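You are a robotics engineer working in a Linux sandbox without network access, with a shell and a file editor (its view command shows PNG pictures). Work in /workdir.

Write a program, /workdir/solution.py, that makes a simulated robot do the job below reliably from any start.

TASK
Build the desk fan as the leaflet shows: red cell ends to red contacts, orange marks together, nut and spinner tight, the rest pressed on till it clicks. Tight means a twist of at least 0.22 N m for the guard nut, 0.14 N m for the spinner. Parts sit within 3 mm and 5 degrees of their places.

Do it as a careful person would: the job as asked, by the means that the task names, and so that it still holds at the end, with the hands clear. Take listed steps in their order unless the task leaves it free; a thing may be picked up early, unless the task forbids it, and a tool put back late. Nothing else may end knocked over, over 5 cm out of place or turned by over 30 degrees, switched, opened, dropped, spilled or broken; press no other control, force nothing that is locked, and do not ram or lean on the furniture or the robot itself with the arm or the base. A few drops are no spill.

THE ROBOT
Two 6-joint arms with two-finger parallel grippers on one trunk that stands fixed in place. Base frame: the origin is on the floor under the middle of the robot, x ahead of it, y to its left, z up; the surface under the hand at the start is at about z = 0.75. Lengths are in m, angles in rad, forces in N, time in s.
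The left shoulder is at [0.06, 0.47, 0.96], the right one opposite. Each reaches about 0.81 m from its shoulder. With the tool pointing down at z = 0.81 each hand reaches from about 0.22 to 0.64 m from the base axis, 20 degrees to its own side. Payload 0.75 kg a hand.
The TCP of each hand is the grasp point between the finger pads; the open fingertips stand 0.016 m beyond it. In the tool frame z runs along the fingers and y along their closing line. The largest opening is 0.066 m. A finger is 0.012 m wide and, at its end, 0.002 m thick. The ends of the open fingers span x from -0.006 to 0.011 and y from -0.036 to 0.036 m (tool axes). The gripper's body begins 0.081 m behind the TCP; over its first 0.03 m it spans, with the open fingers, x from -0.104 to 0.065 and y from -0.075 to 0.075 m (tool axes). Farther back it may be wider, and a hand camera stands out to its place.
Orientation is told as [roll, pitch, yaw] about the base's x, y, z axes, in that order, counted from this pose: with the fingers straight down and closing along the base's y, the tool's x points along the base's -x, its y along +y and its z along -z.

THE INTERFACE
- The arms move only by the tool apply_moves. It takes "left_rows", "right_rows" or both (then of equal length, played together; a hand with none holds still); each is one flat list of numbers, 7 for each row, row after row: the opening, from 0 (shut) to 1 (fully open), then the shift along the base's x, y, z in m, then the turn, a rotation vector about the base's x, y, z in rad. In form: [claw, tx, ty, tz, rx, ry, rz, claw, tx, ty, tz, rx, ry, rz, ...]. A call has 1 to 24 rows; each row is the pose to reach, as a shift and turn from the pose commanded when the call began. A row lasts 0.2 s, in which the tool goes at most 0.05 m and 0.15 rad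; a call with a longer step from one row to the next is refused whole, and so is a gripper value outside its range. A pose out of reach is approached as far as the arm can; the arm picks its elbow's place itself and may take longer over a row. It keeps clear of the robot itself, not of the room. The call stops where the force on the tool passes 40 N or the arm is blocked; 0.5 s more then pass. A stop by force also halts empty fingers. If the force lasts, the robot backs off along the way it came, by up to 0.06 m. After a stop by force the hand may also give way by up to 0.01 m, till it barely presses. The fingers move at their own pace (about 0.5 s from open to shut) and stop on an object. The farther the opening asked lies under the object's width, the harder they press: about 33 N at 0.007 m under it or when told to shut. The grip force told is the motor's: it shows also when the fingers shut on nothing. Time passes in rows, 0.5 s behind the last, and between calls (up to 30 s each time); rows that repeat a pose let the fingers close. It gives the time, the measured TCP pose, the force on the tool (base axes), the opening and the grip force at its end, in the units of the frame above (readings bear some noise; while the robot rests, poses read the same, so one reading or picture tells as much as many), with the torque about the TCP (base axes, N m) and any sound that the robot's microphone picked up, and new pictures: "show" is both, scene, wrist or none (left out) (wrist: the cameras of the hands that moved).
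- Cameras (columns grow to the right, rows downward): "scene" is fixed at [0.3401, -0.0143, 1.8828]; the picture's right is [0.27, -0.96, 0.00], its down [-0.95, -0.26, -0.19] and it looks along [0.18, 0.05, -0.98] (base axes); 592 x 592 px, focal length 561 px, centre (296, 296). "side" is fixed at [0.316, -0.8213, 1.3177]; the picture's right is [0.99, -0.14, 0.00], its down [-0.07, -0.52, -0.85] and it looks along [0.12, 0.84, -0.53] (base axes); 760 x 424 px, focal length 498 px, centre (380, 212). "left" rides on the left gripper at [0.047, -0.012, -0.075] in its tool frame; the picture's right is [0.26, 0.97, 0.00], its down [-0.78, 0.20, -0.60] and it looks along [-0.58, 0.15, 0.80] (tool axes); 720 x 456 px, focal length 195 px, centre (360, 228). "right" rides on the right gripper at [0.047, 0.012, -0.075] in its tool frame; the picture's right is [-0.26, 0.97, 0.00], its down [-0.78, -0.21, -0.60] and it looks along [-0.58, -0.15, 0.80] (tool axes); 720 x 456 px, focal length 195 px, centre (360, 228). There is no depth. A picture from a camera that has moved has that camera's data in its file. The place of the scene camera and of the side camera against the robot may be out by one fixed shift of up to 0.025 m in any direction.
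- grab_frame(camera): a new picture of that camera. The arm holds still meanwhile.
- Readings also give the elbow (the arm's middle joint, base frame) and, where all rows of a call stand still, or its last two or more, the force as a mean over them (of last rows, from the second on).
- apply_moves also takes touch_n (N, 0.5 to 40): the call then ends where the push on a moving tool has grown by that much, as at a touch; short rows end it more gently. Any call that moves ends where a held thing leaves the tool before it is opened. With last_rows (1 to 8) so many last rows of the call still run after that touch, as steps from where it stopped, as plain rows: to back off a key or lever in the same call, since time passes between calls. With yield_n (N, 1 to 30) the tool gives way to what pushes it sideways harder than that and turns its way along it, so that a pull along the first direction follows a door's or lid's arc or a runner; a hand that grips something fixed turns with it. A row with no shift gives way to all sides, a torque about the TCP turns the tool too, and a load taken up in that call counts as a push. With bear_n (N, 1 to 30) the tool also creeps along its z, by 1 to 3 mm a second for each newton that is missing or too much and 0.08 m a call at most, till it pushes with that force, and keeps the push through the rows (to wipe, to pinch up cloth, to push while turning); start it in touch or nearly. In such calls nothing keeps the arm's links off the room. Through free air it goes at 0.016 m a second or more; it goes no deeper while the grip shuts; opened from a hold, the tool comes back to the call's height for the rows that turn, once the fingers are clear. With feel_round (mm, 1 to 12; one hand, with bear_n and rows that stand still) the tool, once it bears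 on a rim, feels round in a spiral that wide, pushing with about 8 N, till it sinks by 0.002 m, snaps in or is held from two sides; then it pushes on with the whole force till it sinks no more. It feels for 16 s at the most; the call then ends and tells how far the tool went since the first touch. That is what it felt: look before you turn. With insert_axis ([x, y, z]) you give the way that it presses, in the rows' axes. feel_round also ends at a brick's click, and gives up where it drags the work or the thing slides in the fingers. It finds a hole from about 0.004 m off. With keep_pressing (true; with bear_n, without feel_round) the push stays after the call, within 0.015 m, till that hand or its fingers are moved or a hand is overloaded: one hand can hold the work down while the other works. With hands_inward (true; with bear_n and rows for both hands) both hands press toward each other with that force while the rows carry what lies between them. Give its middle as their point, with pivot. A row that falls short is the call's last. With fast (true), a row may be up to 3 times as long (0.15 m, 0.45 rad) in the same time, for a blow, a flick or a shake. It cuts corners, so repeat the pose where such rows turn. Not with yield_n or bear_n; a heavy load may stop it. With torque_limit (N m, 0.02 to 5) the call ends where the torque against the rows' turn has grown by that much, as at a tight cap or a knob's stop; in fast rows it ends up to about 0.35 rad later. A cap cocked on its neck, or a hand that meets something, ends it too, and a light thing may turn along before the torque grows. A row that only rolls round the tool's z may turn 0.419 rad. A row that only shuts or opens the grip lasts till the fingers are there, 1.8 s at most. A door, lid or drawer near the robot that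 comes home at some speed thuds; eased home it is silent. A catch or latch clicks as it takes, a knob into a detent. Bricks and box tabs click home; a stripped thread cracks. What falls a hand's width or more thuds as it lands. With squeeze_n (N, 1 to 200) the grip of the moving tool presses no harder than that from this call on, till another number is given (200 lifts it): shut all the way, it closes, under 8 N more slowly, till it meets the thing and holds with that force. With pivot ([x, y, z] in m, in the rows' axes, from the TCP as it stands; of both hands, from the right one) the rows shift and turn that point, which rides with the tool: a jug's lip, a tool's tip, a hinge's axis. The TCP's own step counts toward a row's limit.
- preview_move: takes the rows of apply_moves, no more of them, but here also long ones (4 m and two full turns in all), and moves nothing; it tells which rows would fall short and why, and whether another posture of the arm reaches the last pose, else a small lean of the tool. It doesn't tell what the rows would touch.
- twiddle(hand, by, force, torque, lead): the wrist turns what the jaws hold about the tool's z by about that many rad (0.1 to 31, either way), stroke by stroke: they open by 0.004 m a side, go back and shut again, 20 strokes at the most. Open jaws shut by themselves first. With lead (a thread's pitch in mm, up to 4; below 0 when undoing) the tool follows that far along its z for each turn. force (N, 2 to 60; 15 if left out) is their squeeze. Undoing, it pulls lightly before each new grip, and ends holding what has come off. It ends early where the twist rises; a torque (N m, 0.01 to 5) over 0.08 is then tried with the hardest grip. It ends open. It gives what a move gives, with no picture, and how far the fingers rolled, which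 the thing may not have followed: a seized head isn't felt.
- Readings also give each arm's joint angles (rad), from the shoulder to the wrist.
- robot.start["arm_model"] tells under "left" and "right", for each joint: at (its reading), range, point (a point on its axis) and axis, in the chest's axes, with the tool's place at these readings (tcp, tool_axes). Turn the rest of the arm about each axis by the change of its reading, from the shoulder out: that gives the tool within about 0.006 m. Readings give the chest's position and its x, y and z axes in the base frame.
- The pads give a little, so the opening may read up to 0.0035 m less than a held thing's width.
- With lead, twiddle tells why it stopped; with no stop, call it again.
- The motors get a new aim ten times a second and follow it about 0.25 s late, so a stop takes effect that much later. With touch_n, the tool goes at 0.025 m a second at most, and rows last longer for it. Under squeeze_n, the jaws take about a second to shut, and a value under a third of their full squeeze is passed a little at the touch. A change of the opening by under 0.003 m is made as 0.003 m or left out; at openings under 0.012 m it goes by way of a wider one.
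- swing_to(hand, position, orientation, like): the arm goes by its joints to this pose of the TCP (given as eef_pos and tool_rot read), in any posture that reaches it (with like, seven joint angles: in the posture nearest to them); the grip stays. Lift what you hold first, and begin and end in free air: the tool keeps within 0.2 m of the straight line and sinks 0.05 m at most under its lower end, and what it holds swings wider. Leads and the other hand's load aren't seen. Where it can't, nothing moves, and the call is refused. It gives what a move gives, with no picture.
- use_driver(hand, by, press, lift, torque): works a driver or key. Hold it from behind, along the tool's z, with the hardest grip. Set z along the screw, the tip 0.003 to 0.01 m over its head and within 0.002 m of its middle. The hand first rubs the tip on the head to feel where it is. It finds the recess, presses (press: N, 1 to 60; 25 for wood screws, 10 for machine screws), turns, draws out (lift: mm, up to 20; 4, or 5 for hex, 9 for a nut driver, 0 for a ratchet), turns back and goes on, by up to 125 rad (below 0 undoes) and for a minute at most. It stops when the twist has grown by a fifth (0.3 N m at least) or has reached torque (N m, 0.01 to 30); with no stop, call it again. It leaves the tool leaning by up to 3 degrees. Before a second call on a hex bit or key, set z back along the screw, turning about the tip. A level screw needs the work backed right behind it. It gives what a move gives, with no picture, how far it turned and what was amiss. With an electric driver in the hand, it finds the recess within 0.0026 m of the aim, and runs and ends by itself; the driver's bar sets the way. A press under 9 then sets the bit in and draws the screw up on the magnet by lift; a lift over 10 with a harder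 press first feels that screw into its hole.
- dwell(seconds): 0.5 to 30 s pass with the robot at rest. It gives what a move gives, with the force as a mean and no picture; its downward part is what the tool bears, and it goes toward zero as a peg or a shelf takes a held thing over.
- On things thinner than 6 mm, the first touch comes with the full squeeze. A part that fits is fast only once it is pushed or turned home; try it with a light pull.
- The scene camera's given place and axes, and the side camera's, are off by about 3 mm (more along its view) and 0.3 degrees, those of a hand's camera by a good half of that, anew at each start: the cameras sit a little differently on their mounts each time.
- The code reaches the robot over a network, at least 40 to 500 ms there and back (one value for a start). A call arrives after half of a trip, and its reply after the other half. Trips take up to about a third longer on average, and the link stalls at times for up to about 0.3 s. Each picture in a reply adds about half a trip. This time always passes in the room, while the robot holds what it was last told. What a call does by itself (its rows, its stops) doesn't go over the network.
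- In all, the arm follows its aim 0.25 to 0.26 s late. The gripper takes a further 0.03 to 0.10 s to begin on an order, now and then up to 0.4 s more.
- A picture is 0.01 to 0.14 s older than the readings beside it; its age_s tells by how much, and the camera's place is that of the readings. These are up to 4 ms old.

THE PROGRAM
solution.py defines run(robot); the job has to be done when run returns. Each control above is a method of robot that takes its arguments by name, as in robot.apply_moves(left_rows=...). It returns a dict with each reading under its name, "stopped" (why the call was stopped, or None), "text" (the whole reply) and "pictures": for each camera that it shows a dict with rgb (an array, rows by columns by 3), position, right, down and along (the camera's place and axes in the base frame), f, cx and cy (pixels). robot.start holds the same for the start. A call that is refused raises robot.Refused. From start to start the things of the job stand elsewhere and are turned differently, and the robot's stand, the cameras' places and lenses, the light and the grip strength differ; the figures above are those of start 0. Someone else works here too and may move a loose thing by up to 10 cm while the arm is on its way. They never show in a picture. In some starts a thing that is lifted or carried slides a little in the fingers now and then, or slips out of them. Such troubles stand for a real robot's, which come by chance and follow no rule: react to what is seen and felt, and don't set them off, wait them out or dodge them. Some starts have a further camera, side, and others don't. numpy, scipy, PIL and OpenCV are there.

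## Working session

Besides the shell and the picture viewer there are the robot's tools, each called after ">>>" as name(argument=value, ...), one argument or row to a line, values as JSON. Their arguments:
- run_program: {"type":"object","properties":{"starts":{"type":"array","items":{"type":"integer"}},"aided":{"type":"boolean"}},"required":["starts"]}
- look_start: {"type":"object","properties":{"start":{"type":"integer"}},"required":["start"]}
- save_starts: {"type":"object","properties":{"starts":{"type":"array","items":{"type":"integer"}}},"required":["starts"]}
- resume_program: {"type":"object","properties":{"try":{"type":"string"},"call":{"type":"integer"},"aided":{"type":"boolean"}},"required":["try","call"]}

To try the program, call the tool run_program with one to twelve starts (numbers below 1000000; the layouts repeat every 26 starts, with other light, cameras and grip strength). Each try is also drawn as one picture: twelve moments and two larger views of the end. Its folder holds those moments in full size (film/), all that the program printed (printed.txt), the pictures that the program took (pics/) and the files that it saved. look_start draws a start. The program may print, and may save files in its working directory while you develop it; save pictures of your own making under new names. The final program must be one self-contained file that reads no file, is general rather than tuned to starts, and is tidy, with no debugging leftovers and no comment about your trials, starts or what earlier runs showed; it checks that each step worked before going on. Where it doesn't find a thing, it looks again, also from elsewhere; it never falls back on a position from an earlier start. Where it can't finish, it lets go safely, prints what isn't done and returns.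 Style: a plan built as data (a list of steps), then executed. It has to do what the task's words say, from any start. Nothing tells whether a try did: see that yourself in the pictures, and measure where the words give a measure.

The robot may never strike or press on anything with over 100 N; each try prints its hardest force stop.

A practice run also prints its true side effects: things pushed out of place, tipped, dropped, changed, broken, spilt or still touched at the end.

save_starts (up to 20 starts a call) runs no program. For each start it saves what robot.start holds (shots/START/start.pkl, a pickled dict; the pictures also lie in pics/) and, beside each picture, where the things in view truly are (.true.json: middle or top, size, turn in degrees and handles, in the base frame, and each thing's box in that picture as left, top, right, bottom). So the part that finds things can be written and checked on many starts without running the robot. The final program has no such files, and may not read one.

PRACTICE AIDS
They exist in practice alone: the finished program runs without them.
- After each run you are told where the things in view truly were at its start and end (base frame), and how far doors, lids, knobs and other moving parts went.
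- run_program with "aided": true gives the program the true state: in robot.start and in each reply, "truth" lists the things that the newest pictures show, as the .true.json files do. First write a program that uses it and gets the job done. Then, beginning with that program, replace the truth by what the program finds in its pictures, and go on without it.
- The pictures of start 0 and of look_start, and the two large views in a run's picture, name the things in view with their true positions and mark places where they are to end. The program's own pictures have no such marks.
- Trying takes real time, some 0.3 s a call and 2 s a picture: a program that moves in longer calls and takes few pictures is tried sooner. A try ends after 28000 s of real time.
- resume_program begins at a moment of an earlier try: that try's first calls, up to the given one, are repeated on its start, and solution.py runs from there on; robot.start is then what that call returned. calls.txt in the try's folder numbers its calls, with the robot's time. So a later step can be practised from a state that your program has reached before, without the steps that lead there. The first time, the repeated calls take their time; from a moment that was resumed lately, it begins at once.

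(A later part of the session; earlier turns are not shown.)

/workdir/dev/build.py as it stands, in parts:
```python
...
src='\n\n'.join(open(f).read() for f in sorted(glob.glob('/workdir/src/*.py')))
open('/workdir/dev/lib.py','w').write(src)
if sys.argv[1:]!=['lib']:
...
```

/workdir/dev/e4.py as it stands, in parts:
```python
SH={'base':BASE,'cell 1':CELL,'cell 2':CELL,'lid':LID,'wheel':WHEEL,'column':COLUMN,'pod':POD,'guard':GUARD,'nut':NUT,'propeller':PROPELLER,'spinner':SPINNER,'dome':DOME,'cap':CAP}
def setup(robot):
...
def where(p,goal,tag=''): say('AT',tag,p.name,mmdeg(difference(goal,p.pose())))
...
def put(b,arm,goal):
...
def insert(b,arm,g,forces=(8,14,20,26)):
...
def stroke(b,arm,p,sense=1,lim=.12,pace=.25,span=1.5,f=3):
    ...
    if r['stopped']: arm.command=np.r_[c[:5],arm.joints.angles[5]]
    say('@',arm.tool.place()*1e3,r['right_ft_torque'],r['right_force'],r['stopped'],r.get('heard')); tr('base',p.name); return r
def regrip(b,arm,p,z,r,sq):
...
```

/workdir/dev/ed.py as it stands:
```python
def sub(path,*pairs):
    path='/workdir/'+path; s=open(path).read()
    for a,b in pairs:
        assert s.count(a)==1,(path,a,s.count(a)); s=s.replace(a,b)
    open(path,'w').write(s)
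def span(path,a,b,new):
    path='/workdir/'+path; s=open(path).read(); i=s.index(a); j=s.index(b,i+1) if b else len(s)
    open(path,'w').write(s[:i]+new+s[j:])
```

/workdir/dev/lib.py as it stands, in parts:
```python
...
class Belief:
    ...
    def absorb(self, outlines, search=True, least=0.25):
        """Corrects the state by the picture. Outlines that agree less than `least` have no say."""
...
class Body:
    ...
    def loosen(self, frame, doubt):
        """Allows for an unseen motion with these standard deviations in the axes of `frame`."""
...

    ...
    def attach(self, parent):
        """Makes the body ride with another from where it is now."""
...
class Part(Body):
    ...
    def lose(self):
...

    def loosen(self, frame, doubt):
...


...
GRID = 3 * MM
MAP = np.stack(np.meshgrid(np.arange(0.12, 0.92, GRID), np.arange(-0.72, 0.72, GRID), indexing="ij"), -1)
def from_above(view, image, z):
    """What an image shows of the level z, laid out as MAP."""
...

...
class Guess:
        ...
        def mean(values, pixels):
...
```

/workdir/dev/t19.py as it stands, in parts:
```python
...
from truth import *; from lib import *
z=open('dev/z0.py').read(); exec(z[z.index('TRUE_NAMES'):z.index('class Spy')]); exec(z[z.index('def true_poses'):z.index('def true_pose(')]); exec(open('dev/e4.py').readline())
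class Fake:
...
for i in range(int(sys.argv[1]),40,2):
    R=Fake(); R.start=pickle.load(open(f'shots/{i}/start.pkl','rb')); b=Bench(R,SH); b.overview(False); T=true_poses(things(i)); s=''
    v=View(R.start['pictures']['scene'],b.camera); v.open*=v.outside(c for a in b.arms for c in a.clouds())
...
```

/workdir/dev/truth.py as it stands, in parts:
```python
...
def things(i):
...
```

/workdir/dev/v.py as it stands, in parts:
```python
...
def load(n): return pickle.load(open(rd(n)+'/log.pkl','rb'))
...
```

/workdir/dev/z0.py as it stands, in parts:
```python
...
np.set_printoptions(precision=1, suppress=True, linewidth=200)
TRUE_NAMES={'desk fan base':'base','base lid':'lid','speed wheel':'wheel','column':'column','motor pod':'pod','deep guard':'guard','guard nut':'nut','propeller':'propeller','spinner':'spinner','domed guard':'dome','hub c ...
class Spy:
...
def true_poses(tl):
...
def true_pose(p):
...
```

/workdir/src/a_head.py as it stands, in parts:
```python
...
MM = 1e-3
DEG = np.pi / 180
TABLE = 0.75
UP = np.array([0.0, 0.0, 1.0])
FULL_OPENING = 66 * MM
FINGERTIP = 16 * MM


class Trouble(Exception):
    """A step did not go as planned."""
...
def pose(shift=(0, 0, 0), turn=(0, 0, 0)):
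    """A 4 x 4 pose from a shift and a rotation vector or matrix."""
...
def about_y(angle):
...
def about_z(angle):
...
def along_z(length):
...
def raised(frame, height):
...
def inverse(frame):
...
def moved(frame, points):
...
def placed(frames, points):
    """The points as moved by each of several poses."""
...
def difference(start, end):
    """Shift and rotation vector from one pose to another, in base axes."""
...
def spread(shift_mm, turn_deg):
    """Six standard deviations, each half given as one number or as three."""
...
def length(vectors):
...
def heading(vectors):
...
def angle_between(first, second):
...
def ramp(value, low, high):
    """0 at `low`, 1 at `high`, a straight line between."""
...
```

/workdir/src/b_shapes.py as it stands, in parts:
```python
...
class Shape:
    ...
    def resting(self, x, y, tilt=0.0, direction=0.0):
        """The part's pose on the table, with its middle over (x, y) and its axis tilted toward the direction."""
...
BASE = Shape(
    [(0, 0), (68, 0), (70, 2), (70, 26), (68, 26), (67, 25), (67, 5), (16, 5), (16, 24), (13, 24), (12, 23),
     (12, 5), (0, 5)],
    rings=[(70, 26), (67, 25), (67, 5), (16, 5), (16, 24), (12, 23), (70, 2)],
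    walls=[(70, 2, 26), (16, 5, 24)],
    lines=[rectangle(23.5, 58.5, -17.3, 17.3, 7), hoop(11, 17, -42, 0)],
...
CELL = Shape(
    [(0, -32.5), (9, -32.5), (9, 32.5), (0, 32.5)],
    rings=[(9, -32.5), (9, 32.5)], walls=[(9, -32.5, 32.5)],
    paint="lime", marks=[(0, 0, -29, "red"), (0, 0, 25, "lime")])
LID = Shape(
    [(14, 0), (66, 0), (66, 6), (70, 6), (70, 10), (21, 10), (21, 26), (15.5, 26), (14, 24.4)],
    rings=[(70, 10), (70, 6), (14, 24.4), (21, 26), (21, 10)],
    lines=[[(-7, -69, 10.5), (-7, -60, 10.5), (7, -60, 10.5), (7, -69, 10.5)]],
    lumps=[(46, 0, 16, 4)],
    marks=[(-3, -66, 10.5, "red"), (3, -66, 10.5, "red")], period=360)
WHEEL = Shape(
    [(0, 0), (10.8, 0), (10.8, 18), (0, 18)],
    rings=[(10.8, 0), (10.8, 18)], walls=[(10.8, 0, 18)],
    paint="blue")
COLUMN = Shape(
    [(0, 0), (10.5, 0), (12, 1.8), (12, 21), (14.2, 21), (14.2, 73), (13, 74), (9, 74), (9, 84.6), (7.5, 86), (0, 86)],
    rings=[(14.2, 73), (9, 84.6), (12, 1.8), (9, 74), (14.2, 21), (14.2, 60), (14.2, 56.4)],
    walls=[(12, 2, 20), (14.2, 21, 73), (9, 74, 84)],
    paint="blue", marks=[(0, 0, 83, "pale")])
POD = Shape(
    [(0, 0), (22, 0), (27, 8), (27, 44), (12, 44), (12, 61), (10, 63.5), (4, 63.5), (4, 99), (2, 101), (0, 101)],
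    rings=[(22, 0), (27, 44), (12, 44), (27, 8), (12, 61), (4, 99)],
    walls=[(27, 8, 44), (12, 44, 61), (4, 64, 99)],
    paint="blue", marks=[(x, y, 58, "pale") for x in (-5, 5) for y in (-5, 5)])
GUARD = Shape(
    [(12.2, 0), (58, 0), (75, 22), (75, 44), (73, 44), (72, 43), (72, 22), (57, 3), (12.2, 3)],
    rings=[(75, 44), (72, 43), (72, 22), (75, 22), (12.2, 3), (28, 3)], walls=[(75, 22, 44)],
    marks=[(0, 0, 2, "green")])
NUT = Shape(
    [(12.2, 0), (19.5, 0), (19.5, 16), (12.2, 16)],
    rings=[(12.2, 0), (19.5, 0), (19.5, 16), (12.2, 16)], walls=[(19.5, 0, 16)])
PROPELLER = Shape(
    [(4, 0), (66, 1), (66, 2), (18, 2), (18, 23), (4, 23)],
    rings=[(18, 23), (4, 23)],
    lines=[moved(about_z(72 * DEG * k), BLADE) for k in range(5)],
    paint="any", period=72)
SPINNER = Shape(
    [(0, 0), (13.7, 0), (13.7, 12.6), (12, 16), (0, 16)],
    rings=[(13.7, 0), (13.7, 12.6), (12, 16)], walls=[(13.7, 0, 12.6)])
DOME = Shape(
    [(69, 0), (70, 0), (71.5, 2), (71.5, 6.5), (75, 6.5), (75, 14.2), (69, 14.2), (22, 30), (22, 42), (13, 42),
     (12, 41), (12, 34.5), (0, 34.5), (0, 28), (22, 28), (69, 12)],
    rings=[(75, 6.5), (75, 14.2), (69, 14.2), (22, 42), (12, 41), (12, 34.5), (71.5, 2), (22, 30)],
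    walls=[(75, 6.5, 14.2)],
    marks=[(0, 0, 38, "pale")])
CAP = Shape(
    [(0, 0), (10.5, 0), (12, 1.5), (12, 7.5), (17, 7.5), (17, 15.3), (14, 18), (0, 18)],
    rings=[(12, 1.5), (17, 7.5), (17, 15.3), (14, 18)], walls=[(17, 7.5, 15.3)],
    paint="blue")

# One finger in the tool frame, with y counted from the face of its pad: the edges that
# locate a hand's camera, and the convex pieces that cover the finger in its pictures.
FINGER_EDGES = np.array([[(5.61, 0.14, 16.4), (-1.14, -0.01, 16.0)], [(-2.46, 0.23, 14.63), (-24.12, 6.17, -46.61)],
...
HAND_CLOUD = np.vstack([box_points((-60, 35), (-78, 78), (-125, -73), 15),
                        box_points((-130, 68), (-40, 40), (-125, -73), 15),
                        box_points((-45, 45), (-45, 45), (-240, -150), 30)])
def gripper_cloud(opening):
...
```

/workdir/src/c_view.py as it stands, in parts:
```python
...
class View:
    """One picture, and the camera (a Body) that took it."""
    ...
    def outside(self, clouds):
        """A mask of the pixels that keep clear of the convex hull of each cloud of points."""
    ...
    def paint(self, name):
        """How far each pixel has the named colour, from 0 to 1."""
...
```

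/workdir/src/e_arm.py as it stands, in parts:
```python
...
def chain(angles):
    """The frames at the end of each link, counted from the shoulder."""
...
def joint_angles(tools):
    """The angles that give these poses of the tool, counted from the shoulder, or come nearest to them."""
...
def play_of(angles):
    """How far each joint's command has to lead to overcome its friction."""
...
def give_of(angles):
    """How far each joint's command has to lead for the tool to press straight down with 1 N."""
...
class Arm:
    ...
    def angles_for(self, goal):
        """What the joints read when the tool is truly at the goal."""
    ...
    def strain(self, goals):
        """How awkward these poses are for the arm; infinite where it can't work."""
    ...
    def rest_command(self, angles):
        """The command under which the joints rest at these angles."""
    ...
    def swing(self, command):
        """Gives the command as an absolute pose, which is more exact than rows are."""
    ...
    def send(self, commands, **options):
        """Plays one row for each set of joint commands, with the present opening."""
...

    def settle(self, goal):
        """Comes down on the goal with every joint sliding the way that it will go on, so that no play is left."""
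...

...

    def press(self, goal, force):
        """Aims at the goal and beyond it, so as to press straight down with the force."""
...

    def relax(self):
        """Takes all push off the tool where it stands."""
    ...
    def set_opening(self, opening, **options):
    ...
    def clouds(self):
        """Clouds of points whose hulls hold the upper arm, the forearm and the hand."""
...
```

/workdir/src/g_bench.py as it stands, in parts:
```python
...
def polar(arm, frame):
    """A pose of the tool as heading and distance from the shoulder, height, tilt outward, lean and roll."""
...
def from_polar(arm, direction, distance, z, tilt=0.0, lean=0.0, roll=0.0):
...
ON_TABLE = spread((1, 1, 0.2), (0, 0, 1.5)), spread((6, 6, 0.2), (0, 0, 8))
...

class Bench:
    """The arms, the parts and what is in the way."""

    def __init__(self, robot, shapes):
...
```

```bash
cd /workdir && cat > src/h_plan.py <<'E'
# ---------------------------------------------------------------- choosing arm, grip and way

@dataclass(frozen=True)
class Grip:
    """Where the fingertips go on a part, in mm.

    width: between them; low: their height on the part if they come from its top;
    high: the same if they come from its foot; aside: how far off its axis, for a rim.
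    """
    width: float
    low: float
    high: float = 0.0
    aside: float = 0.0

    def holds(self, tilts, depth=5):
        """Poses of the tool in the part's frame, all round it, at these tilts (degrees) from its axis."""
        frames = []
        for tilt in tilts:
            height = np.interp(tilt, [0, 50, 130, 180], [self.low, self.low + 3.5, self.high - 3.5, self.high])
            for aside in {self.aside, -self.aside}:
                tips = np.array([depth * np.sin(tilt * DEG), aside, height]) * MM
                frames.append(pose(tips, (0, np.pi - tilt * DEG, 0)) @ inverse(FINGERTIPS))
        return (spins(10)[:, None] @ np.array(frames)).reshape(-1, 4, 4)


GRIPS = {BASE: Grip(3, 9, 16, 68.5), CELL: Grip(18, -3.5, 3.5), LID: Grip(42, 13, 20), WHEEL: Grip(21.6, 4, 14),
         COLUMN: Grip(28.4, 47, 45), POD: Grip(54, 22, 30), GUARD: Grip(3, 26, 33, 73.5), NUT: Grip(39, 4, 12),
         PROPELLER: Grip(36, 14.5, 21), SPINNER: Grip(27.4, 3.5, 11.5), DOME: Grip(44, 32.5, 39),
         CAP: Grip(34, 8.5, 14.5)}
TILTS = (0, 8, 16, 24, 32, 40, 48, 56, 64)
RELAY = 6.0


def spins(step):
    return np.array([about_z(angle * DEG) for angle in range(0, 360, step)])


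def holds_on(part):
    """The poses of the tool in a part's frame that hold it, and what is to be said against each."""
    grip = GRIPS[part.shape]
    if part.shape is CELL:
        holds = np.vstack([grip.holds(range(42, 139, 8), depth) for depth in (4.5, 1.5)])
        return holds, np.repeat([0, 1.5], len(holds) // 2) + 2 * abs(holds[:, 2, 2])
    fallen = part.shape.small and part.tilt() > 15 * DEG
    holds = grip.holds(range(0, 181, 9) if fallen else TILTS)
    return holds, 0.7 * (holds[:, 2, 2] > -np.cos(12 * DEG))


def on_map(chart, points):
    """The chart's values under the points."""
    cells = np.clip((points[..., :2] - MAP[0, 0]) / GRID + 0.5, 0, np.array(chart.shape) - 1).astype(int)
    return chart[cells[..., 0], cells[..., 1]]


def depth_in(mask):
    return cv2.distanceTransform(np.uint8(mask), cv2.DIST_L2, 5) * GRID


@dataclass
class Carry:
    """One arm takes the part in a hold and brings it to a goal: its last one, or a place to change the grip."""
    arm: Arm
    hold: np.ndarray
    goal: np.ndarray
    last: bool
    cost: float


class Planner:
    """Weighs the ways to handle one part."""

    def __init__(self, bench, part):
        self.bench, self.part = bench, part
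        self.holds, self.hold_costs = holds_on(part)

    def hindrance(self, tools, width):
        """What speaks against the gripper coming down to these poses: all that is near, and the table."""
        cloud = gripper_cloud(width * MM)
        room = np.min([self.bench.room(cloud, raised(tools, height), self.bench.group(self.part))
                       for height in (0, 0.02, 0.05)], axis=0)
        points = placed(tools, cloud)
        hand = points[:, -len(HAND_CLOUD):]
        over_table = np.minimum(points[..., 2].min(1) + 2 * MM, hand[..., 2].min(1) - 5 * MM) - TABLE
        overhang = (on_map(depth_in(self.bench.foreign), hand) * (hand[..., 2] < TABLE + 0.2)).max(1)
        cost = 4 * ramp(room, 14 * MM, 0) ** 2 + 2 * ramp(over_table, 4 * MM, 0) + 3 * ramp(overhang, 0.02, 0.06)
        return np.where(np.minimum(room, over_table) > 0.5 * MM, cost, np.inf)

    def weighed(self, tools, costs, width=None, count=200):
        """The costs with the hindrance added; only the `count` cheapest different poses are kept."""
        order = np.argsort(costs, axis=None)[:np.isfinite(costs).sum()]
        result = np.full(costs.size, np.inf)
        if len(order):
            tools = tools.reshape(-1, 4, 4)[order]
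            _, first, same = np.unique((tools.reshape(-1, 16) @ np.sqrt(np.arange(2, 18))).round(6), True, True)
            extra, kept = np.full(len(first), np.inf), np.argsort(first)[:count]
            extra[kept] = self.hindrance(tools[first[kept]], GRIPS[self.part.shape].width + 5 if width is None else width)
            result[order] = costs.ravel()[order] + extra[same]
        return result.reshape(costs.shape)

    def taking(self, arm):
        """The cost of taking the part in each hold."""
        tools = self.part.pose() @ self.holds
        return self.weighed(tools, arm.strain(tools) + self.hold_costs)

    def stations(self, site, keep_off):
        """Poses on free spots of the table where the part can be set down, and their costs."""
        shape = self.part.shape
        spots = np.stack(np.meshgrid(np.arange(0.29, 0.6, 0.025), np.arange(-0.45, 0.46, 0.025)), -1).reshape(-1, 2)
        room = on_map(depth_in(1 - self.bench.foreign), spots) + 0.01
        for other in self.bench.known(but=[self.part]):
            tall = ramp(other.cloud()[:, 2].max() - TABLE, 0.04, 0.1)
            spread_out = length(other.cloud()[:, :2] - other.middle()[:2]).max()
            room = np.minimum(room, length(spots - other.middle()[:2]) - spread_out - 0.06 * tall)
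        room -= shape.extent if shape is CELL else shape.radius
        reach = np.min([length(spots - arm.shoulder[:2]) for arm in self.bench.arms], axis=0)
        costs = (2 * ramp(room, 0.08, 0.02) ** 2 + 2 * length(spots - self.part.middle()[:2]) + length(spots - site)
                 + 2 * ramp(reach, 0.52, 0.6) + ramp(spots[:, 0] - shape.radius, 0.3, 0.22)
                 + np.where((room > 0.015) & (length(spots - site) > keep_off + 0.01), 0, np.inf))
        best = np.argsort(costs)[:16]
        tilts = [90] if shape is CELL else [0, 90] if self.part.tilt() > 60 * DEG else [0]
        ways = [(tilt * DEG, direction * DEG) for tilt in tilts for direction in range(0, 360, 20)]
        return np.array([shape.resting(*spot, *way) for spot in spots[best] for way in ways]), np.repeat(costs[best], len(ways))

    def direct(self, goals, goal_costs=0.0, last=True):
        """The cheapest Carry to one of the goals."""
        carries = []
        for arm in self.bench.arms:
            taking = self.taking(arm)
            usable = np.isfinite(taking) | (np.arange(len(taking)) == 0)
            tools = goals[:, None] @ self.holds[usable]
            costs = self.weighed(tools, taking[usable] + arm.strain(tools) + np.reshape(goal_costs, (-1, 1)))
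            goal, hold = np.unravel_index(costs.argmin(), costs.shape)
            carries.append(Carry(arm, self.holds[usable][hold], goals[goal], last, costs.min()))
        return min(carries, key=lambda carry: carry.cost)

    def toward(self, goals, site, keep_off):
        """The first Carry on the cheapest way to one of the goals, with up to two changes of grip."""
        direct = self.direct(goals)
        if direct.cost < RELAY:
            return direct
        stations, station_costs = self.stations(site, keep_off)
        tools = goals[:, None] @ self.holds
        strains = np.array([arm.strain(stations[:, None] @ self.holds) for arm in self.bench.arms])
        in_hand = np.array([self.weighed(tools, arm.strain(tools), count=400).min(0) for arm in self.bench.arms])
        for _ in range(2):
            onward = (strains + (in_hand + self.hold_costs)[:, None]).min((0, 2)) + station_costs + RELAY
            in_hand = np.minimum(in_hand, (strains + onward[:, None]).min(1))
        return min(direct, self.direct(stations, onward, last=False), key=lambda carry: carry.cost)

    def reaching(self, holds, width):
        """The arm and the hold, out of these, that suit best for work on the part where it is."""
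        tools = self.part.pose() @ holds
        costs = np.array([self.weighed(tools, arm.strain(tools), width) + 2 * length(arm.tool.place() - self.part.place())
                          for arm in self.bench.arms])
        if np.isinf(costs.min()):
            raise Trouble(f"no arm reaches the {self.part.name}")
        arm, hold = np.unravel_index(costs.argmin(), costs.shape)
        return self.bench.arms[arm], holds[hold]
E
rm src/h_skills.py; cat > src/i_skills.py <<'E'
# ---------------------------------------------------------------- the work

@dataclass(frozen=True)
class Step:
    """One step of the leaflet. Lengths are in mm.

    onto, seat: the part that takes it, and its place on that part; entry: how far
    over that place it meets the other part; push: where fingertips can press on it;
    thread: the length and pitch of its thread; twist: the torque (N m) that makes it tight.
    """
    name: str
    shape: Shape
    action: Callable
    onto: str = None
    seat: tuple = (0, 0, 0)
    entry: float = 0.0
    push: Grip = None
    thread: tuple = (0, 0)
    twist: float = 0.0


class Builder:
    """Carries out the steps."""

    FORCES = (12, 18, 23)
    STROKE = 2.65

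    def __init__(self, robot, plan):
        self.plan = plan
        self.bench = Bench(robot, {step.name: step.shape for step in plan})
        self.parts = self.bench.parts
        self.base = self.parts[plan[0].name]
        self.site = None

    # ------------------------------------------------------------ taking and putting

    def opening_at(self, part, tool):
        """The widest opening round the part that leaves the fingers room at this pose."""
        for margin in (14, 11, 8, 6):
            opening = min((GRIPS[part.shape].width + margin) * MM, FULL_OPENING)
            if self.bench.room(gripper_cloud(opening), [tool], self.bench.group(part))[0] > 2.5 * MM:
                break
        return opening

    def check_lying(self, arm, part):
        """Looks whether a loose part is where it should be."""
        view = self.bench.look(arm, part)
        upright = part.tilt() < 3 * DEG and part.place()[2] < TABLE + 3 * MM
        fit = self.bench.refit(view, part, ON_TABLE if upright else PROPPED)
        if (fit or 0) < FIT_ENOUGH or self.bench.likeness(view, part) < 0.45:
            part.lose()
            raise Trouble(f"the {part.name} is not where it was")

    def check_load(self, arm, view):
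        """Sees how the load sits in the fingers."""
        if (self.bench.refit(view, arm.load, IN_HAND, arm.tool.pose() @ FINGERTIPS) or 0) < 0.25:
            raise Trouble(f"the {arm.load.name} sits badly in the fingers")

    def take(self, part, carry):
        if np.isinf(carry.cost):
            raise Trouble(f"there is no way to get hold of the {part.name}")
        arm, grip, cloud = carry.arm, GRIPS[part.shape], part.shape.cloud
        wide = cloud[length(cloud[:, :2]) > (grip.aside + grip.width / 2 - 6) * MM]
        tool = part.pose() @ carry.hold
        clear = moved(part.pose(), wide)[:, 2].max() - moved(tool, gripper_cloud(0))[:, 2].min()
        arm.opening = FULL_OPENING
        self.bench.travel(arm, raised(tool, clear + 30 * MM))
        self.check_lying(arm, part)
        tool = part.pose() @ carry.hold
        arm.set_opening(self.opening_at(part, tool))
        arm.settle(raised(tool, clear + 3 * MM))
        arm.sink_to(tool[2, 3])
        arm.set_opening(0, squeeze_n=200)
        if not max(0.35 * grip.width, grip.width - 5) < arm.width / MM < grip.width + 4:
            raise Trouble(f"the fingers missed the {part.name}")
        local = inverse(arm.tool.pose()) @ part.pose()
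        part.put(arm.tool, pose((0, -(local @ carry.hold @ FINGERTIPS)[1, 3], 0)) @ local)
        part.loosen(arm.tool.pose() @ FINGERTIPS, spread((0.8, 0.3, 0.8), 3 if grip.aside else 1))
        arm.load, arm.load_width = part, arm.width
        self.bench.lift(arm, 30 * MM)
        self.check_load(arm, self.bench.look(arm, part))

    def release(self, arm, onto=None):
        """Lets the load go where it is and rises clear of it."""
        part, arm.load = arm.load, None
        arm.relax()
        part.attach(onto)
        arm.set_opening(self.opening_at(part, arm.tool.pose()))
        self.withdraw(arm, part)

    def withdraw(self, arm, part):
        tips = (arm.tool.pose() @ FINGERTIPS)[2, 3]
        self.bench.lift(arm, min(part.cloud()[:, 2].max() - tips, 40 * MM) + 25 * MM)
        arm.set_opening(FULL_OPENING)

    def put_down(self, arm, goal):
        part = arm.load
        self.bench.travel(arm, raised(goal @ inverse(part.local), 25 * MM))
        self.check_load(arm, self.bench.look(arm, part))
        tool = goal @ inverse(part.local)
        arm.settle(raised(tool, 6 * MM))
        arm.sink_to(tool[2, 3] - 1.5 * MM)
        landed = pose((*(part.middle() - moved(goal, part.shape.middle * UP))[:2], 0)) @ goal
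        self.release(arm)
        part.put(None, landed)
        part.loosen(pose(part.middle()), 1.5 * ON_TABLE[0])
        self.check_lying(arm, part)

    def shift(self, part, goals, costs):
        """Moves a part on the table to the best of these poses."""
        carry = Planner(self.bench, part).direct(goals, costs)
        self.take(part, carry)
        self.put_down(carry.arm, carry.goal)

    # ------------------------------------------------------------ the building site

    def height_of(self, step):
        below = [self.height_of(other) for other in self.plan if other.name == step.onto]
        return step.seat[2] * MM + sum(below)

    def keep_off(self, step):
        """How far from the fan's axis a part has to lie, to be out of the way and yet to be got at in its turn."""
        high = self.height_of(step) + step.shape.top > 60 * MM
        return (0.14 + step.shape.radius) if high else (0.1 + step.shape.extent)

    def in_the_way(self, site):
        return [step for step in self.plan[1:] for part in [self.parts[step.name]]
                if part.known and not part.parent and length(part.middle()[:2] - site) < self.keep_off(step)]

    def choose_site(self):
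        """A place between the arms that both reach at the fan's full height, with little in the way."""
        middle = np.mean([arm.stand.place()[:2] for arm in self.bench.arms], axis=0)
        sites = middle + [(x, y) for x in (0.245, 0.26, 0.275) for y in (-0.045, -0.03, -0.015)]
        reach = np.max([length(sites - arm.stand.place()[:2]) for arm in self.bench.arms], axis=0)
        costs = (40 * reach + [len(self.in_the_way(site)) for site in sites]
                 + 10 * ramp(on_map(depth_in(1 - self.bench.foreign), sites), 0.085, 0.06))
        return sites[costs.argmin()]

    def set_up(self, step):
        """Clears the site and sets the base there, turned to suit the parts that have to match its direction."""
        self.site = self.choose_site()
        for other in self.in_the_way(self.site):
            part = self.parts[other.name]
            self.shift(part, *Planner(self.bench, part).stations(self.site, self.keep_off(other)))
            self.bench.find(self.base)
        if self.in_the_way(self.site):
            raise Trouble("the site is not clear yet")
        goals, costs = pose((*self.site, TABLE)) @ spins(10), 0.0
        for other in self.plan:
            if other.shape in (CELL, LID) and self.parts[other.name].known:
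                planner = Planner(self.bench, self.parts[other.name])
                seat = pose(np.multiply(other.seat, MM)) @ unturned(planner.part)
                costs += np.min([(planner.taking(arm) + arm.strain(goals[:, None] @ seat @ planner.holds)).min(1, initial=12)
                                 for arm in self.bench.arms], axis=0)
        self.shift(self.base, goals, costs)

    # ------------------------------------------------------------ fitting a part

    def seats(self, step):
        """The poses in which the step's part is in its place."""
        seat = self.parts[step.onto].pose() @ pose(np.multiply(step.seat, MM))
        if step.shape is CELL:
            seat = seat @ about_y(np.pi / 2)
        return seat @ spins(360 if step.shape is LID else 10)

    def misfit(self, step):
        """How far the part is from its place: sideways and upward (mm), and turned (degrees)."""
        frame = self.parts[step.name].pose()
        error = inverse(self.seats(step)[0]) @ frame
        shift = frame[:3, 3] - self.seats(step)[0, :3, 3]
        turn = length(difference(pose(), error)[3:]) if step.shape is LID else angle_between(error[:3, 2], UP)
        return length(shift[:2]) / MM, shift[2] / MM, turn / DEG

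    def look_at_fan(self, arm):
        view = self.bench.look(arm, self.base, arm.load)
        if arm.load:
            self.check_load(arm, view)
        fit = self.bench.refit(view, self.base, ON_TABLE)
        if fit is not None and fit < FIT_ENOUGH:
            raise Trouble("the fan is not where it was")
        return view

    def inspect(self, arm, step):
        """Looks whether the part lies on its place, and tells how high over it. If not, it counts as loose."""
        part = self.parts[step.name]
        part.known = False
        try:
            view = self.bench.look(arm, self.base)
        finally:
            part.known = True
        self.base.loosen(self.base.pose(), ON_TABLE[0])
        part.loosen(pose(part.middle()), SEATED[0])
        self.bench.belief.absorb(self.bench.outlines(view, self.bench.group(self.base)))
        fit = self.bench.refit(view, part, SEATED)
        aside, height, turn = self.misfit(step)
        if (fit or 0) < 0.25:
            part.lose()
            raise Trouble(f"the {part.name} is not on its place")
        if aside > 3 or turn > (4 if step.shape is LID else 10) or height > step.thread[0] + 7:
            part.attach(None)
            raise Trouble(f"the {part.name} lies askew")
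        return height

    def fetch(self, step):
        """Gets the part into a hand in a grip that suits its place."""
        part = self.parts[step.name]
        for _ in range(4):
            carry = Planner(self.bench, part).toward(self.seats(step), self.base.place()[:2], self.keep_off(step))
            seat = inverse(self.parts[step.onto].pose()) @ carry.goal
            self.take(part, carry)
            if carry.last:
                return carry.arm, seat
            self.put_down(carry.arm, carry.goal)
        raise Trouble(f"no good grip on the {part.name} came about")

    def lay_on(self, step):
        """Brings the part onto its place, as far as it goes without force. The hand keeps hold of it."""
        part, support = self.parts[step.name], self.parts[step.onto]
        arm, seat = self.fetch(step)

        def tool(height):
            return raised(support.pose() @ seat @ inverse(part.local), height)

        top = max(other.cloud()[:, 2].max() for other in self.bench.group(self.base))
        hover = top - moved(support.pose() @ seat, part.shape.cloud)[:, 2].min() + 22 * MM
        if part.shape.radius > 25 * MM:
            self.bench.travel(arm, pose(0.06 * (tool(0)[:3, 0] - tool(0)[:3, 2]) * [1, 1, 0]) @ tool(hover), above=True)
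            self.look_at_fan(arm)
        for _ in range(3):
            self.bench.travel(arm, tool(hover))
            self.look_at_fan(arm)
            arm.settle(tool((step.entry + 3) * MM), within=0.9 * MM)
            arm.sounds.clear()
            arm.sink_to(tool(step.thread[0] * MM)[2, 3])
            if self.misfit(step)[1] < max(step.entry - 1, step.thread[0] + 2):
                return arm
            self.bench.lift(arm, 15 * MM)
        raise Trouble(f"the {part.name} does not go on")

    def press_home(self, arm, part):
        """Presses harder and harder till the part clicks, and then once more."""
        goal = raised(arm.tool.pose(), -2 * MM)
        for force in self.FORCES:
            arm.press(goal, force)
            goal[2, 3] = arm.tool.place()[2] - 2 * MM
            if arm.clicked():
                arm.press(goal, min(force + 3, 20))
                break

    def tamp(self, step):
        """Presses the part home with the fingertips."""
        part = self.parts[step.name]
        tilts = range(66, 115, 8) if step.shape is CELL else TILTS[:4]
        arm, hold = Planner(self.bench, part).reaching(step.push.holds(tilts, -8.5 * (step.shape is CELL)), step.push.width)
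        arm.opening = FULL_OPENING
        self.bench.travel(arm, raised(part.pose() @ hold, 25 * MM))
        self.inspect(arm, step)
        tool = part.pose() @ hold
        arm.set_opening(step.push.width * MM)
        arm.settle(raised(tool, 4 * MM))
        arm.sounds.clear()
        arm.sink_to(tool[2, 3])
        self.press_home(arm, part)
        arm.relax()
        self.withdraw(arm, part)
        return arm

    def make_fast(self, step):
        """From now on the part counts as sitting exactly in its place."""
        part, support = self.parts[step.name], self.parts[step.onto]
        seat = inverse(support.pose()) @ self.seats(step)[0]
        part.put(support, seat @ about_z(heading((inverse(seat) @ part.local)[:3, 0])))
        part.loosen(part.pose(), spread(0.3, 0.4))
        part.fast = True

    def click_on(self, step):
        part = self.parts[step.name]
        if not part.parent:
            arm = self.lay_on(step)
            if arm.tool.pose()[2, 2] < -np.cos(12 * DEG):
                self.press_home(arm, part)
            self.release(arm, self.parts[step.onto])
            if self.inspect(arm, step) < 2.5 and arm.clicked():
                return self.make_fast(step)
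        arm = self.tamp(step)
        if self.inspect(arm, step) > (2.5 if arm.clicked() else 1.2):
            raise Trouble(f"the {part.name} does not click home")
        return self.make_fast(step)

    def slip_on(self, step):
        """Puts on a part that a nut is going to hold."""
        arm = self.lay_on(step)
        if step.push and arm.tool.pose()[2, 2] < -np.cos(12 * DEG):
            arm.press(raised(arm.tool.pose(), -2 * MM), self.FORCES[1])
        self.release(arm, self.parts[step.onto])
        if self.inspect(arm, step) > 2.5:
            self.parts[step.name].attach(None)
            raise Trouble(f"the {step.name} sits too high")
        self.make_fast(step)

    # ------------------------------------------------------------ screwing

    def grip_on_axis(self, arm, step, squeeze):
        """Takes hold of a nut with the wrist rolled back and its axis on the thread's."""
        part, grip = self.parts[step.name], GRIPS[step.shape]

        def tool():
            place = self.parts[step.onto].pose() @ along_z(part.local[2, 3] + 5 * MM + FINGERTIPS[2, 3])
            return from_polar(arm, *polar(arm, place)[:3], roll=-self.STROKE)

        arm.set_opening((grip.width + 14) * MM)
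        angles = arm.angles_for(raised(tool(), 12 * MM))
        arm.swing(arm.rest_command(angles) - play_of(angles) * [0, 1, 0, 0, 0, 0])
        part.loosen(part.pose(), spread((0, 0, 0.5), 0))
        self.look_at_fan(arm)
        arm.settle(tool())
        arm.set_opening(0, squeeze_n=squeeze)
        if abs(arm.width / MM - grip.width) > 5:
            raise Trouble(f"the fingers missed the {part.name}")

    def tighten(self, arm, twist):
        """Turns on in small steps, pressing the fan onto the table, till the torque is well over `twist`."""
        arm.set_opening(0, squeeze_n=200)
        arm.bear(9)
        slack = 0
        while arm.command[5] < self.STROKE and slack < 4:
            arm.send([arm.command + [0, 0, 0, 0, 0, 6 * DEG]] * 2)
            torque = arm.reply[arm.hand + "_ft_torque"][2]
            if torque > 1.4 * twist + 0.17:
                return True
            slack = slack + 1 if torque < 0.13 else 0
        return False

    def screw_on(self, step):
        part, (thread, pitch) = self.parts[step.name], step.thread
        if not part.parent:
            arm = self.lay_on(step)
            arm.press(raised(arm.tool.pose(), -2 * MM), 2)
            self.release(arm, self.parts[step.onto])
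            self.inspect(arm, step)
        arm, hold = Planner(self.bench, part).reaching(GRIPS[step.shape].holds([0]), GRIPS[step.shape].width)
        self.bench.travel(arm, raised(part.pose() @ hold, 25 * MM))
        for _ in range(int(thread / pitch * np.pi / self.STROKE) + 5):
            self.grip_on_axis(arm, step, 15)
            arm.bear(2)
            rolls = np.linspace(arm.command[5], self.STROKE, 15)[1:]
            free = arm.send([np.r_[arm.command[:5], roll] for roll in rolls], torque_limit=0.12)
            turns = (arm.joints.angles[5] + self.STROKE) / (2 * np.pi)
            part.local = along_z(max(part.local[2, 3] - turns * pitch * MM, step.seat[2] * MM))
            if not free and self.tighten(arm, step.twist):
                break
        else:
            raise Trouble(f"the {part.name} does not get tight")
        arm.bear(0)
        arm.set_opening(self.opening_at(part, arm.tool.pose()))
        self.withdraw(arm, part)
        if self.inspect(arm, step) > 2.5:
            raise Trouble(f"the {part.name} is jammed")
        self.make_fast(step)

    # ------------------------------------------------------------ the whole job

    def let_go(self, arm):
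        """Sets down whatever the hand holds, and draws it clear."""
        if arm.load:
            part = arm.load
            stations, costs = Planner(self.bench, part).stations(self.site, 0.14 + part.shape.radius)
            tools = stations @ inverse(part.local)
            tool = tools[np.argmin(arm.strain(tools) + costs)]
            self.bench.travel(arm, raised(tool, 10 * MM))
            arm.sink_to(tool[2, 3])
            self.release(arm)
            part.lose()
        elif arm.tool.place()[2] < 1.0:
            arm.relax()
            arm.set_opening(arm.width + 10 * MM)
            self.bench.lift(arm, 50 * MM)

    def carry_out(self, step):
        """Tries a step till it has worked, each time from what is seen then."""
        for attempt in range(7):
            try:
                if attempt:
                    for arm in self.bench.arms:
                        self.let_go(arm)
                        self.bench.park(arm)
                self.bench.find(self.parts[step.name])
                step.action(self, step)
                return True
            except (Trouble, self.bench.robot.Refused) as trouble:
                print(f"{step.name}: {trouble}")
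        return False

    def finish(self):
        for arm in self.bench.arms:
            for action in (self.let_go, self.bench.park):
                try:
                    action(arm)
                except (Trouble, self.bench.robot.Refused) as trouble:
                    print(f"{arm.hand} arm: {trouble}")


def unturned(part):
    """The part's attitude as it would be if it pointed along x."""
    frame = pose(turn=part.pose()[:3, :3])
    return about_z(-heading(frame[:3, 2 if part.shape is CELL else 0])) @ frame


PLAN = [
    Step("base", BASE, Builder.set_up),
    Step("first cell", CELL, Builder.click_on, "base", (0, -38, 14), entry=16, push=Grip(7, -3.5, 3.5)),
    Step("second cell", CELL, Builder.click_on, "base", (0, 38, 14), entry=16, push=Grip(7, -3.5, 3.5)),
    Step("lid", LID, Builder.click_on, "base", (0, 0, 20), entry=7, push=Grip(34, 26)),
    Step("speed wheel", WHEEL, Builder.click_on, "lid", (46, 0, 11), entry=11, push=Grip(0, 18)),
    Step("column", COLUMN, Builder.click_on, "lid", (0, 0, -15), entry=42, push=Grip(0, 86)),
    Step("motor pod", POD, Builder.click_on, "column", (0, 0, 74), entry=13, push=Grip(38, 44)),
    Step("deep guard", GUARD, Builder.slip_on, "motor pod", (0, 0, 44), entry=21),
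    Step("guard nut", NUT, Builder.screw_on, "motor pod", (0, 0, 47), entry=17, thread=(8, 1.25), twist=0.22),
    Step("propeller", PROPELLER, Builder.slip_on, "motor pod", (0, 0, 66), entry=35, push=Grip(22, 23)),
    Step("spinner", SPINNER, Builder.screw_on, "motor pod", (0, 0, 91), entry=10, thread=(7, 1.1), twist=0.14),
    Step("domed guard", DOME, Builder.click_on, "deep guard", (0, 0, 38.5), entry=7, push=Grip(33, 42)),
    Step("hub cap", CAP, Builder.click_on, "domed guard", (0, 0, 35), entry=8, push=Grip(0, 18)),
]


def run(robot):
    builder = Builder(robot, PLAN)
    steps = list(PLAN)
    try:
        builder.bench.survey()
        while steps and builder.carry_out(steps[0]):
            steps.pop(0)
    finally:
        builder.finish()
        print("Not done: " + ", ".join(step.name for step in steps) if steps else "The fan is built.")
E
python - <<'E'
import sys; sys.path.insert(0,'dev')
from ed import *
sub('src/a_head.py',('FINGERTIP = 16 * MM\n',''))
sub('src/b_shapes.py',('# One finger in','FINGERTIPS = pose((2 * MM, 0, 16 * MM))\n\n# One finger in'))
sub('src/g_bench.py',('\n\nclass Bench','\nFIT_ENOUGH = 0.3\n\n\nclass Bench'))
span('src/e_arm.py','    def settle','    def press','''    def settle(self, goal, within=2.5 * MM):
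        """Comes down on the goal with every joint sliding the way that it will go on, so that no play is left."""
        wanted = self.angles_for(goal)
        onward = self.angles_for(raised(goal, -5 * MM)) - wanted
        way = np.where(onward < 0, -1, 1)
        stride = way * np.maximum(abs(onward), np.array([0.2, 0.7, 0.6, 0.4, 0.5, 0.3]) * DEG)
        lead = way * play_of(wanted)
        for _ in range(3):
            self.swing(self.rest_command(wanted - 2 * stride) + lead * [0, 1, 0, 0, 0, 0])
            self.swing(self.rest_command(wanted - stride) + lead)
            self.trim = np.clip(self.trim + 0.8 * (wanted - stride - self.joints.angles), -DEG, DEG)
            self.swing(self.rest_command(wanted) + lead)
            if length(self.tool.place()[:2] - goal[:2, 3]) < within:
                break

    def sink_to(self, height):
        """Goes on straight down till the tool is at this height, or rests on something."""
        for _ in range(2):
            depth = self.tool.place()[2] - height
            if depth > 1.2 * MM:
                self.swing(joint_angles(raised(chain(self.command)[-1], -depth)))

    def bear(self, force):
        """Presses straight down with the force where the tool stands, keeping the wrist's twist."""
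        angles = self.joints.angles
        self.swing(np.r_[(self.rest_command(angles) + (force + 3) * give_of(angles))[:5], self.command[5]])

    def clicked(self):
        return self.sounds[-1:] in (["snap"], ["click"])

''')
E
python dev/build.py lib; sed -i 's/exec(open(.dev\/e4.py.).readline())/SH={s.name:s.shape for s in PLAN}/' dev/t18.py dev/t19.py
python - <<'E'
import sys; sys.path.insert(0,'/workdir/dev')
from ed import *
sub('dev/z0.py',("'deep guard':'guard'","'deep guard':'deep'"))
E
python dev/t18.py >/dev/null; cat > dev/t20.py <<'E'
import sys,time; sys.path.insert(0,'dev')
from truth import *; from lib import *
np.set_printoptions(precision=1,suppress=True,linewidth=200)
z=open('dev/z0.py').read(); exec(z[z.index('TRUE_NAMES'):z.index('class Spy')]); exec(z[z.index('def true_poses'):z.index('def true_pose(')])
class Fake:
    def grab_frame(s,camera): return s.start
def d(arm,T): v=polar(arm,T); return f"{v[1]*100:.0f}/{v[3]/DEG:.0f}/{v[4]/DEG:.0f}/{v[5]/DEG:.0f}".replace('-0','0')
class B(Builder):
    def take(s,p,c):
        s.p=p
        if c.cost>2 or not c.last or len(sys.argv)>2: s.txt+=f" {p.name.split()[0 if p.name.endswith('guard') else -1][:4]}{'' if c.last else '*'} {c.arm.hand[0]}{c.cost:.1f} {d(c.arm,p.pose()@c.hold)}>{d(c.arm,c.goal@c.hold)};"
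    def put_down(s,arm,g): s.p.put(None,g); s.n+=1
for i in eval(sys.argv[1]):
    R=Fake(); R.start=pickle.load(open(f'shots/{i}/start.pkl','rb')); w=B(R,PLAN); b=w.bench; w.txt=''; w.n=0; t0=time.time()
    for n,T in true_poses(things(i)):
        p=[p for p in b.missing() if n in p.name][0]; p.put(None,T); p.known=True
    v=View(R.start['pictures']['scene'],b.camera); v.open*=v.outside(c for a in b.arms for c in a.clouds())
    seen=from_above(v,cv2.erode(v.outside(p.cloud() for p in b.known()),np.ones((19,19))),TABLE)>.9
    b.foreign=cv2.morphologyEx(np.uint8(seen&(from_above(v,v.paint('green'),TABLE)<.5)),cv2.MORPH_OPEN,np.ones((4,4)))
    w.set_up.__func__; b.find=lambda p:0; w.set_up(PLAN[0])
    for st in PLAN[1:]:
        try: arm,seat=w.fetch(st)
        except Trouble as e: w.txt+=str(e); continue
        b.parts[st.name].put(b.parts[st.onto],seat)
    print(i,w.site*100,w.n,w.txt,round(time.time()-t0))
E
python dev/t20.py "range(0,26,2)" > /tmp/o1 & python dev/t20.py "range(1,26,2)" > /tmp/o2; wait; sort -n /tmp/o1 /tmp/o2
```

```text
0 [30.5 -3. ] 1  base l7.5 62/22/10/23>54/24/4/8; cell l3.0 53/0/0/-52>54/0/0/33; cell l4.9 40/-5/-6/-129>58/6/5/39; lid l3.5 66/32/-1/-1>56/10/-31/-72; whee l2.8 40/8/0/3>60/8/0/3; colu r3.0 60/16/-1/-2>50/16/0/1; nut r2.0 37/0/0/4>51/0/0/1; dome r4.2 71/40/-1/-2>50/40/1/1; cap l5.2 31/6/5/38>56/8/-1/-4; 3
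1 [30.5 -1.5] 2  base r9.1 59/2/8/74>53/8/-2/-15; cell l4.5 27/0/0/18>58/0/0/-74; cell l5.3 52/-3/-9/160>51/0/0/-72; lid l3.5 65/32/-4/-6>54/2/32/87; whee l2.1 40/8/0/3>56/8/-3/-18; nut r2.1 44/0/0/3>52/0/0/2; spin l2.3 44/8/-2/-16>54/8/0/-3; cap l4.4 54/8/0/3>54/8/0/-3; 4
2 [30.5 -1.5] 2  base r4.5 53/0/0/94>53/0/0/-16; cell r3.2 48/0/0/-98>50/0/0/28; cell l4.0 43/0/0/-126>51/0/0/-93; lid l2.8 62/15/-5/-17>54/1/16/87; nut r2.1 31/0/0/-4>52/0/0/2; spin l2.3 36/8/0/-3>54/8/0/-3; cap l4.4 47/8/1/4>54/8/0/-3; 4
3 [32.  -1.5] 2  base r7.0 53/0/0/-9>50/0/0/-23; cell l3.0 41/0/0/9>51/0/0/77; cell r9.1 66/30/3/-84>51/-3/10/-163; whee l2.1 43/8/0/-4>56/8/-2/-16; pod r4.2 69/40/-2/-3>52/8/39/78; deep l2.7 65/31/10/16>54/32/0/0; nut r2.2 44/0/0/2>53/0/0/0; prop r2.5 65/32/-2/-3>52/32/0/0; cap l4.7 36/8/-1/-4>55/8/0/-2; 4
4 [30.5 -1.5] 3  base r4.5 59/4/7/62>46/4/7/57; cell l2.9 44/0/0/9>54/0/0/3; cell l4.6 32/-5/8/-147>55/0/0/11; whee l2.6 39/8/0/-1>59/8/-1/-4; colu l8.6 74/48/-3/-3>54/14/47/72; nut r2.1 32/0/0/-3>52/0/0/2; cap l4.4 46/8/0/1>54/8/0/-3; 4
5 [30.5 -1.5] 3  base r2.5 54/0/0/41>49/0/0/25; cell l3.0 39/0/0/11>55/0/0/-7; cell l3.3 22/0/0/-94>54/0/0/1; whee l2.6 46/8/0/-2>59/8/0/-3; pod r5.4 71/40/-1/-1>52/1/-40/-89; nut r2.1 41/0/0/0>52/0/0/2; cap l4.6 32/8/3/20>54/8/0/-3; 4
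6 [30.5 -1.5] 3  base r3.8 59/4/7/63>47/6/6/46; cell l4.1 50/0/0/132>55/0/0/-7; cell l2.9 36/0/0/-7>54/0/0/1; whee l2.6 42/8/-1/-4>59/8/0/-3; nut r2.1 29/0/0/-1>52/0/0/2; cap l4.6 32/7/-3/-21>54/8/0/-3; 3
7 [30.5 -1.5] 2  base r5.9 59/4/7/63>47/7/5/35; cell l3.1 43/8/-1/-5>55/8/-2/-17; cell l2.9 28/0/0/43>54/0/0/-9; lid l4.0 67/31/7/12>54/31/-7/-11; whee l2.6 46/8/0/-2>59/8/0/-2; nut r2.1 44/0/0/-3>52/0/0/2; spin r2.0 55/0/0/4>52/0/0/2; dome r2.4 65/32/-2/-4>51/32/1/1; cap l4.7 28/5/-6/-51>54/8/0/-3; 3
8 [30.5 -1.5] 2  base r4.6 42/0/0/-32>49/0/0/25; cell l4.5 37/0/0/0>58/0/0/-112; cell r3.5 57/4/9/-22>53/0/0/16; lid l2.5 62/16/4/13>54/5/-15/-73; colu l7.2 72/48/2/2>54/14/47/72; nut r2.1 40/0/0/-1>52/0/0/2; cap r4.1 28/0/0/-5>52/0/0/2; 4
9 [30.5 -1.5] 3  base r2.5 59/4/7/63>52/8/-1/-6; cell r3.0 27/0/0/0>48/0/0/70; cell l3.0 37/0/0/-34>51/0/0/-50; whee l2.4 58/8/0/-3>57/8/0/0; deep l2.0 59/3/-7/-66>53/8/-1/-5; nut r2.1 39/0/0/2>52/0/0/2; spin r2.0 55/0/0/-3>52/0/0/2; cap l4.4 50/8/0/-2>54/8/0/-3; 3
10 [30.5 -1.5] 1  base r7.5 63/20/13/31>57/15/-19/-51; cell l4.6 45/0/0/-10>58/0/0/-83; cell r3.7 51/0/0/122>54/0/0/45; lid l2.9 65/24/-2/-5>54/23/7/15; nut r2.1 42/0/0/-4>52/0/0/2; cap l4.4 48/8/-1/-4>54/8/0/-3; 3
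11 [30.5 -3. ] 2  base r11.8 59/4/7/63>48/8/2/13; cell l7.1 39/-10/-19/172>58/6/-5/-37; cell l5.5 50/-2/10/-167>54/0/0/-30; lid l2.3 62/16/3/9>56/12/-11/-43; whee l3.0 33/8/2/15>60/8/0/-1; colu l7.1 72/48/1/1>56/14/46/71; nut r2.0 36/0/0/1>51/0/0/1; cap l5.0 49/8/1/4>56/8/-1/-4; 4
12 [30.5 -3. ] 2  base l7.5 57/0/0/83>53/0/0/19; cell r5.0 44/-5/-9/150>47/0/0/112; cell l3.0 41/0/0/15>55/0/0/-10; lid l3.8 66/31/8/12>56/4/-32/-83; whee l3.4 32/6/-5/-38>60/8/0/-3; nut r2.0 49/0/0/1>51/0/0/1; dome r2.1 63/24/0/0>50/24/0/1; cap l5.2 31/7/-5/-35>56/8/-1/-4; 3
13 [30.5 -1.5] 3  cell l3.3 41/0/0/-71>55/0/0/-7; cell l2.9 36/0/0/-3>54/0/0/1; whee l2.8 31/6/5/42>59/8/0/-3; nut r2.1 33/0/0/4>52/0/0/2; prop r2.7 66/32/0/0>51/32/1/1; cap l4.4 37/8/0/3>54/8/0/-3; 4
14 [30.5 -3. ] 2  base r2.0 50/0/0/76>53/0/0/-26; cell l3.2 44/6/-6/-45>55/8/0/2; cell l3.4 41/0/-8/-87>56/8/1/10; whee l3.4 35/8/0/-2>60/8/-1/-4; colu l6.5 71/40/-1/-2>56/11/39/73; nut r4.5 63/24/0/-1>50/24/0/1; cap l5.0 43/8/0/2>56/8/-1/-4; 4
15 [30.5 -1.5] 2  base r9.0 59/3/-8/-70>49/7/-3/-21; cell l2.9 32/0/0/-4>52/0/0/44; cell l8.4 51/-1/-30/178>57/0/0/49; whee l2.2 55/8/1/4>58/8/0/3; deep l2.5 65/31/-7/-11>54/32/2/4; nut r2.1 46/0/0/-4>52/0/0/2; prop r2.2 64/24/-1/-2>51/24/1/2; cap l4.4 39/8/0/-2>54/8/0/-3; 4
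16 [30.5 -3. ] 3  base r5.9 57/0/0/-75>52/0/0/18; cell l3.9 52/2/-8/-72>52/-1/8/97; cell l5.4 37/0/0/-1>59/10/1/95; lid l3.6 66/24/2/4>56/11/-21/-62; nut r2.0 45/0/0/2>51/0/0/1; cap l5.0 44/8/0/-2>56/8/-1/-4; 3
17 [30.5 -1.5] 2  base l3.5 56/0/0/90>53/0/0/10; cell l4.6 34/-6/-8/139>56/0/0/-27; cell l3.9 47/0/0/-129>53/0/0/-19; nut r2.1 37/0/0/-1>52/0/0/2; prop r3.8 69/40/-1/-1>51/40/1/1; cap l4.7 28/4/7/57>54/8/0/-3; 3
18 [33.5 -1.5] 2  base r6.0 57/0/0/71>47/0/0/77; cell l5.2 51/0/0/-119>55/0/0/16; cell l3.3 35/8/-1/-4>57/7/3/23; lid l5.6 66/22/9/21>56/8/-23/-69; whee l3.2 48/8/0/0>60/8/0/-2; deep l2.6 65/31/-8/-13>54/32/-2/-2; nut r2.3 31/0/0/4>53/0/0/-1; prop r2.0 63/24/-2/-3>53/24/0/-1; spin r2.1 52/8/-1/-4>53/8/0/-1; dome r2.3 64/24/1/3>53/24/0/-1; cap l5.0 50/8/1/4>56/8/0/0; 3
19 [30.5 -1.5] 2  base l14.0 52/0/0/13>52/0/0/-16; cell linf 68/48/7/-174>57/-47/12/-11; cell l4.4 36/-6/-8/146>54/0/0/-9; whee l3.0 25/2/-8/-72>59/8/0/-2; pod r2.1 63/24/-2/-4>51/24/1/2; nut r2.1 52/0/0/5>52/0/0/2; prop r4.7 71/40/-2/-2>51/40/1/1; dome r3.0 67/32/-1/-2>51/32/1/1; cap l4.4 55/8/0/-1>54/8/0/-3; 4
20 [30.5 -1.5] 1  base r3.7 55/0/0/71>52/0/0/-6; cell r3.2 40/0/0/-87>48/0/0/59; cell l5.4 31/-1/10/-174>51/0/0/-61; whee l2.1 39/8/0/3>57/8/-1/-9; pod r2.3 64/24/1/3>51/24/1/2; deep l2.2 59/3/7/65>53/8/1/9; nut r2.1 26/0/0/-1>52/0/0/2; cap l4.4 41/8/-1/-5>54/8/0/-3; 3
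21 [30.5 -1.5] 2  cell r4.9 54/12/-30/-67>66/32/-1/-2; base r9.2 64/23/7/16>52/24/-2/-5; cell l5.2 41/-4/9/-157>56/0/0/-17; cell l3.2 51/0/0/-106>54/0/0/-9; lid l3.8 67/32/2/4>54/31/-7/-11; whee l2.6 37/8/0/-2>59/8/0/-2; nut r2.1 48/0/0/-3>52/0/0/2; dome r2.2 63/24/-2/-5>51/24/1/2; cap l4.4 46/8/1/4>54/8/0/-3; 3
22 [30.5 -1.5] 2  base r6.6 64/22/10/24>48/22/10/23; cell l2.9 45/0/0/7>54/0/0/3; cell l3.8 38/-3/8/110>55/8/1/11; lid l2.2 61/16/3/11>54/7/-14/-62; whee l2.6 50/8/0/1>59/8/-1/-4; colu r10.0 75/56/-2/-1>52/1/-56/-89; deep l2.3 63/22/10/23>54/24/0/-1; nut r2.1 49/0/0/1>52/0/0/2; prop r3.5 68/32/-2/-4>51/32/1/1; cap l4.4 43/8/0/1>54/8/0/-3; 3
23 [30.5 -1.5] 3  base r5.9 54/0/0/53>49/0/0/25; cell l3.1 46/8/1/7>55/8/-2/-17; cell l3.6 40/0/0/-122>54/0/0/-9; lid l5.9 69/31/6/10>54/30/-12/-20; whee l2.6 42/8/0/-3>59/8/0/-2; nut r2.1 46/0/0/0>52/0/0/2; cap l4.6 31/7/-4/-28>54/8/0/-3; 3
24 [30.5 -1.5] 3  cell r2.7 43/0/0/92>25/0/0/2; cell l3.1 39/8/1/6>55/8/-2/-17; cell r3.5 25/0/0/2>55/0/0/110; whee l3.0 26/2/8/72>59/8/0/-2; nut r2.1 44/0/0/-5>52/0/0/2; cap l4.4 48/8/0/-3>54/8/0/-3; 4
25 [30.5 -1.5] 2  base l2.5 56/0/0/75>53/0/0/10; cell l3.9 36/12/5/-30>55/8/-2/-17; cell l2.9 38/0/0/25>54/0/0/-9; whee l2.6 45/8/0/-2>59/8/0/-2; nut r2.1 44/0/0/15>52/0/0/2; dome r2.4 65/32/0/-1>51/32/1/1; cap l4.4 36/8/0/1>54/8/0/-3; 3
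```

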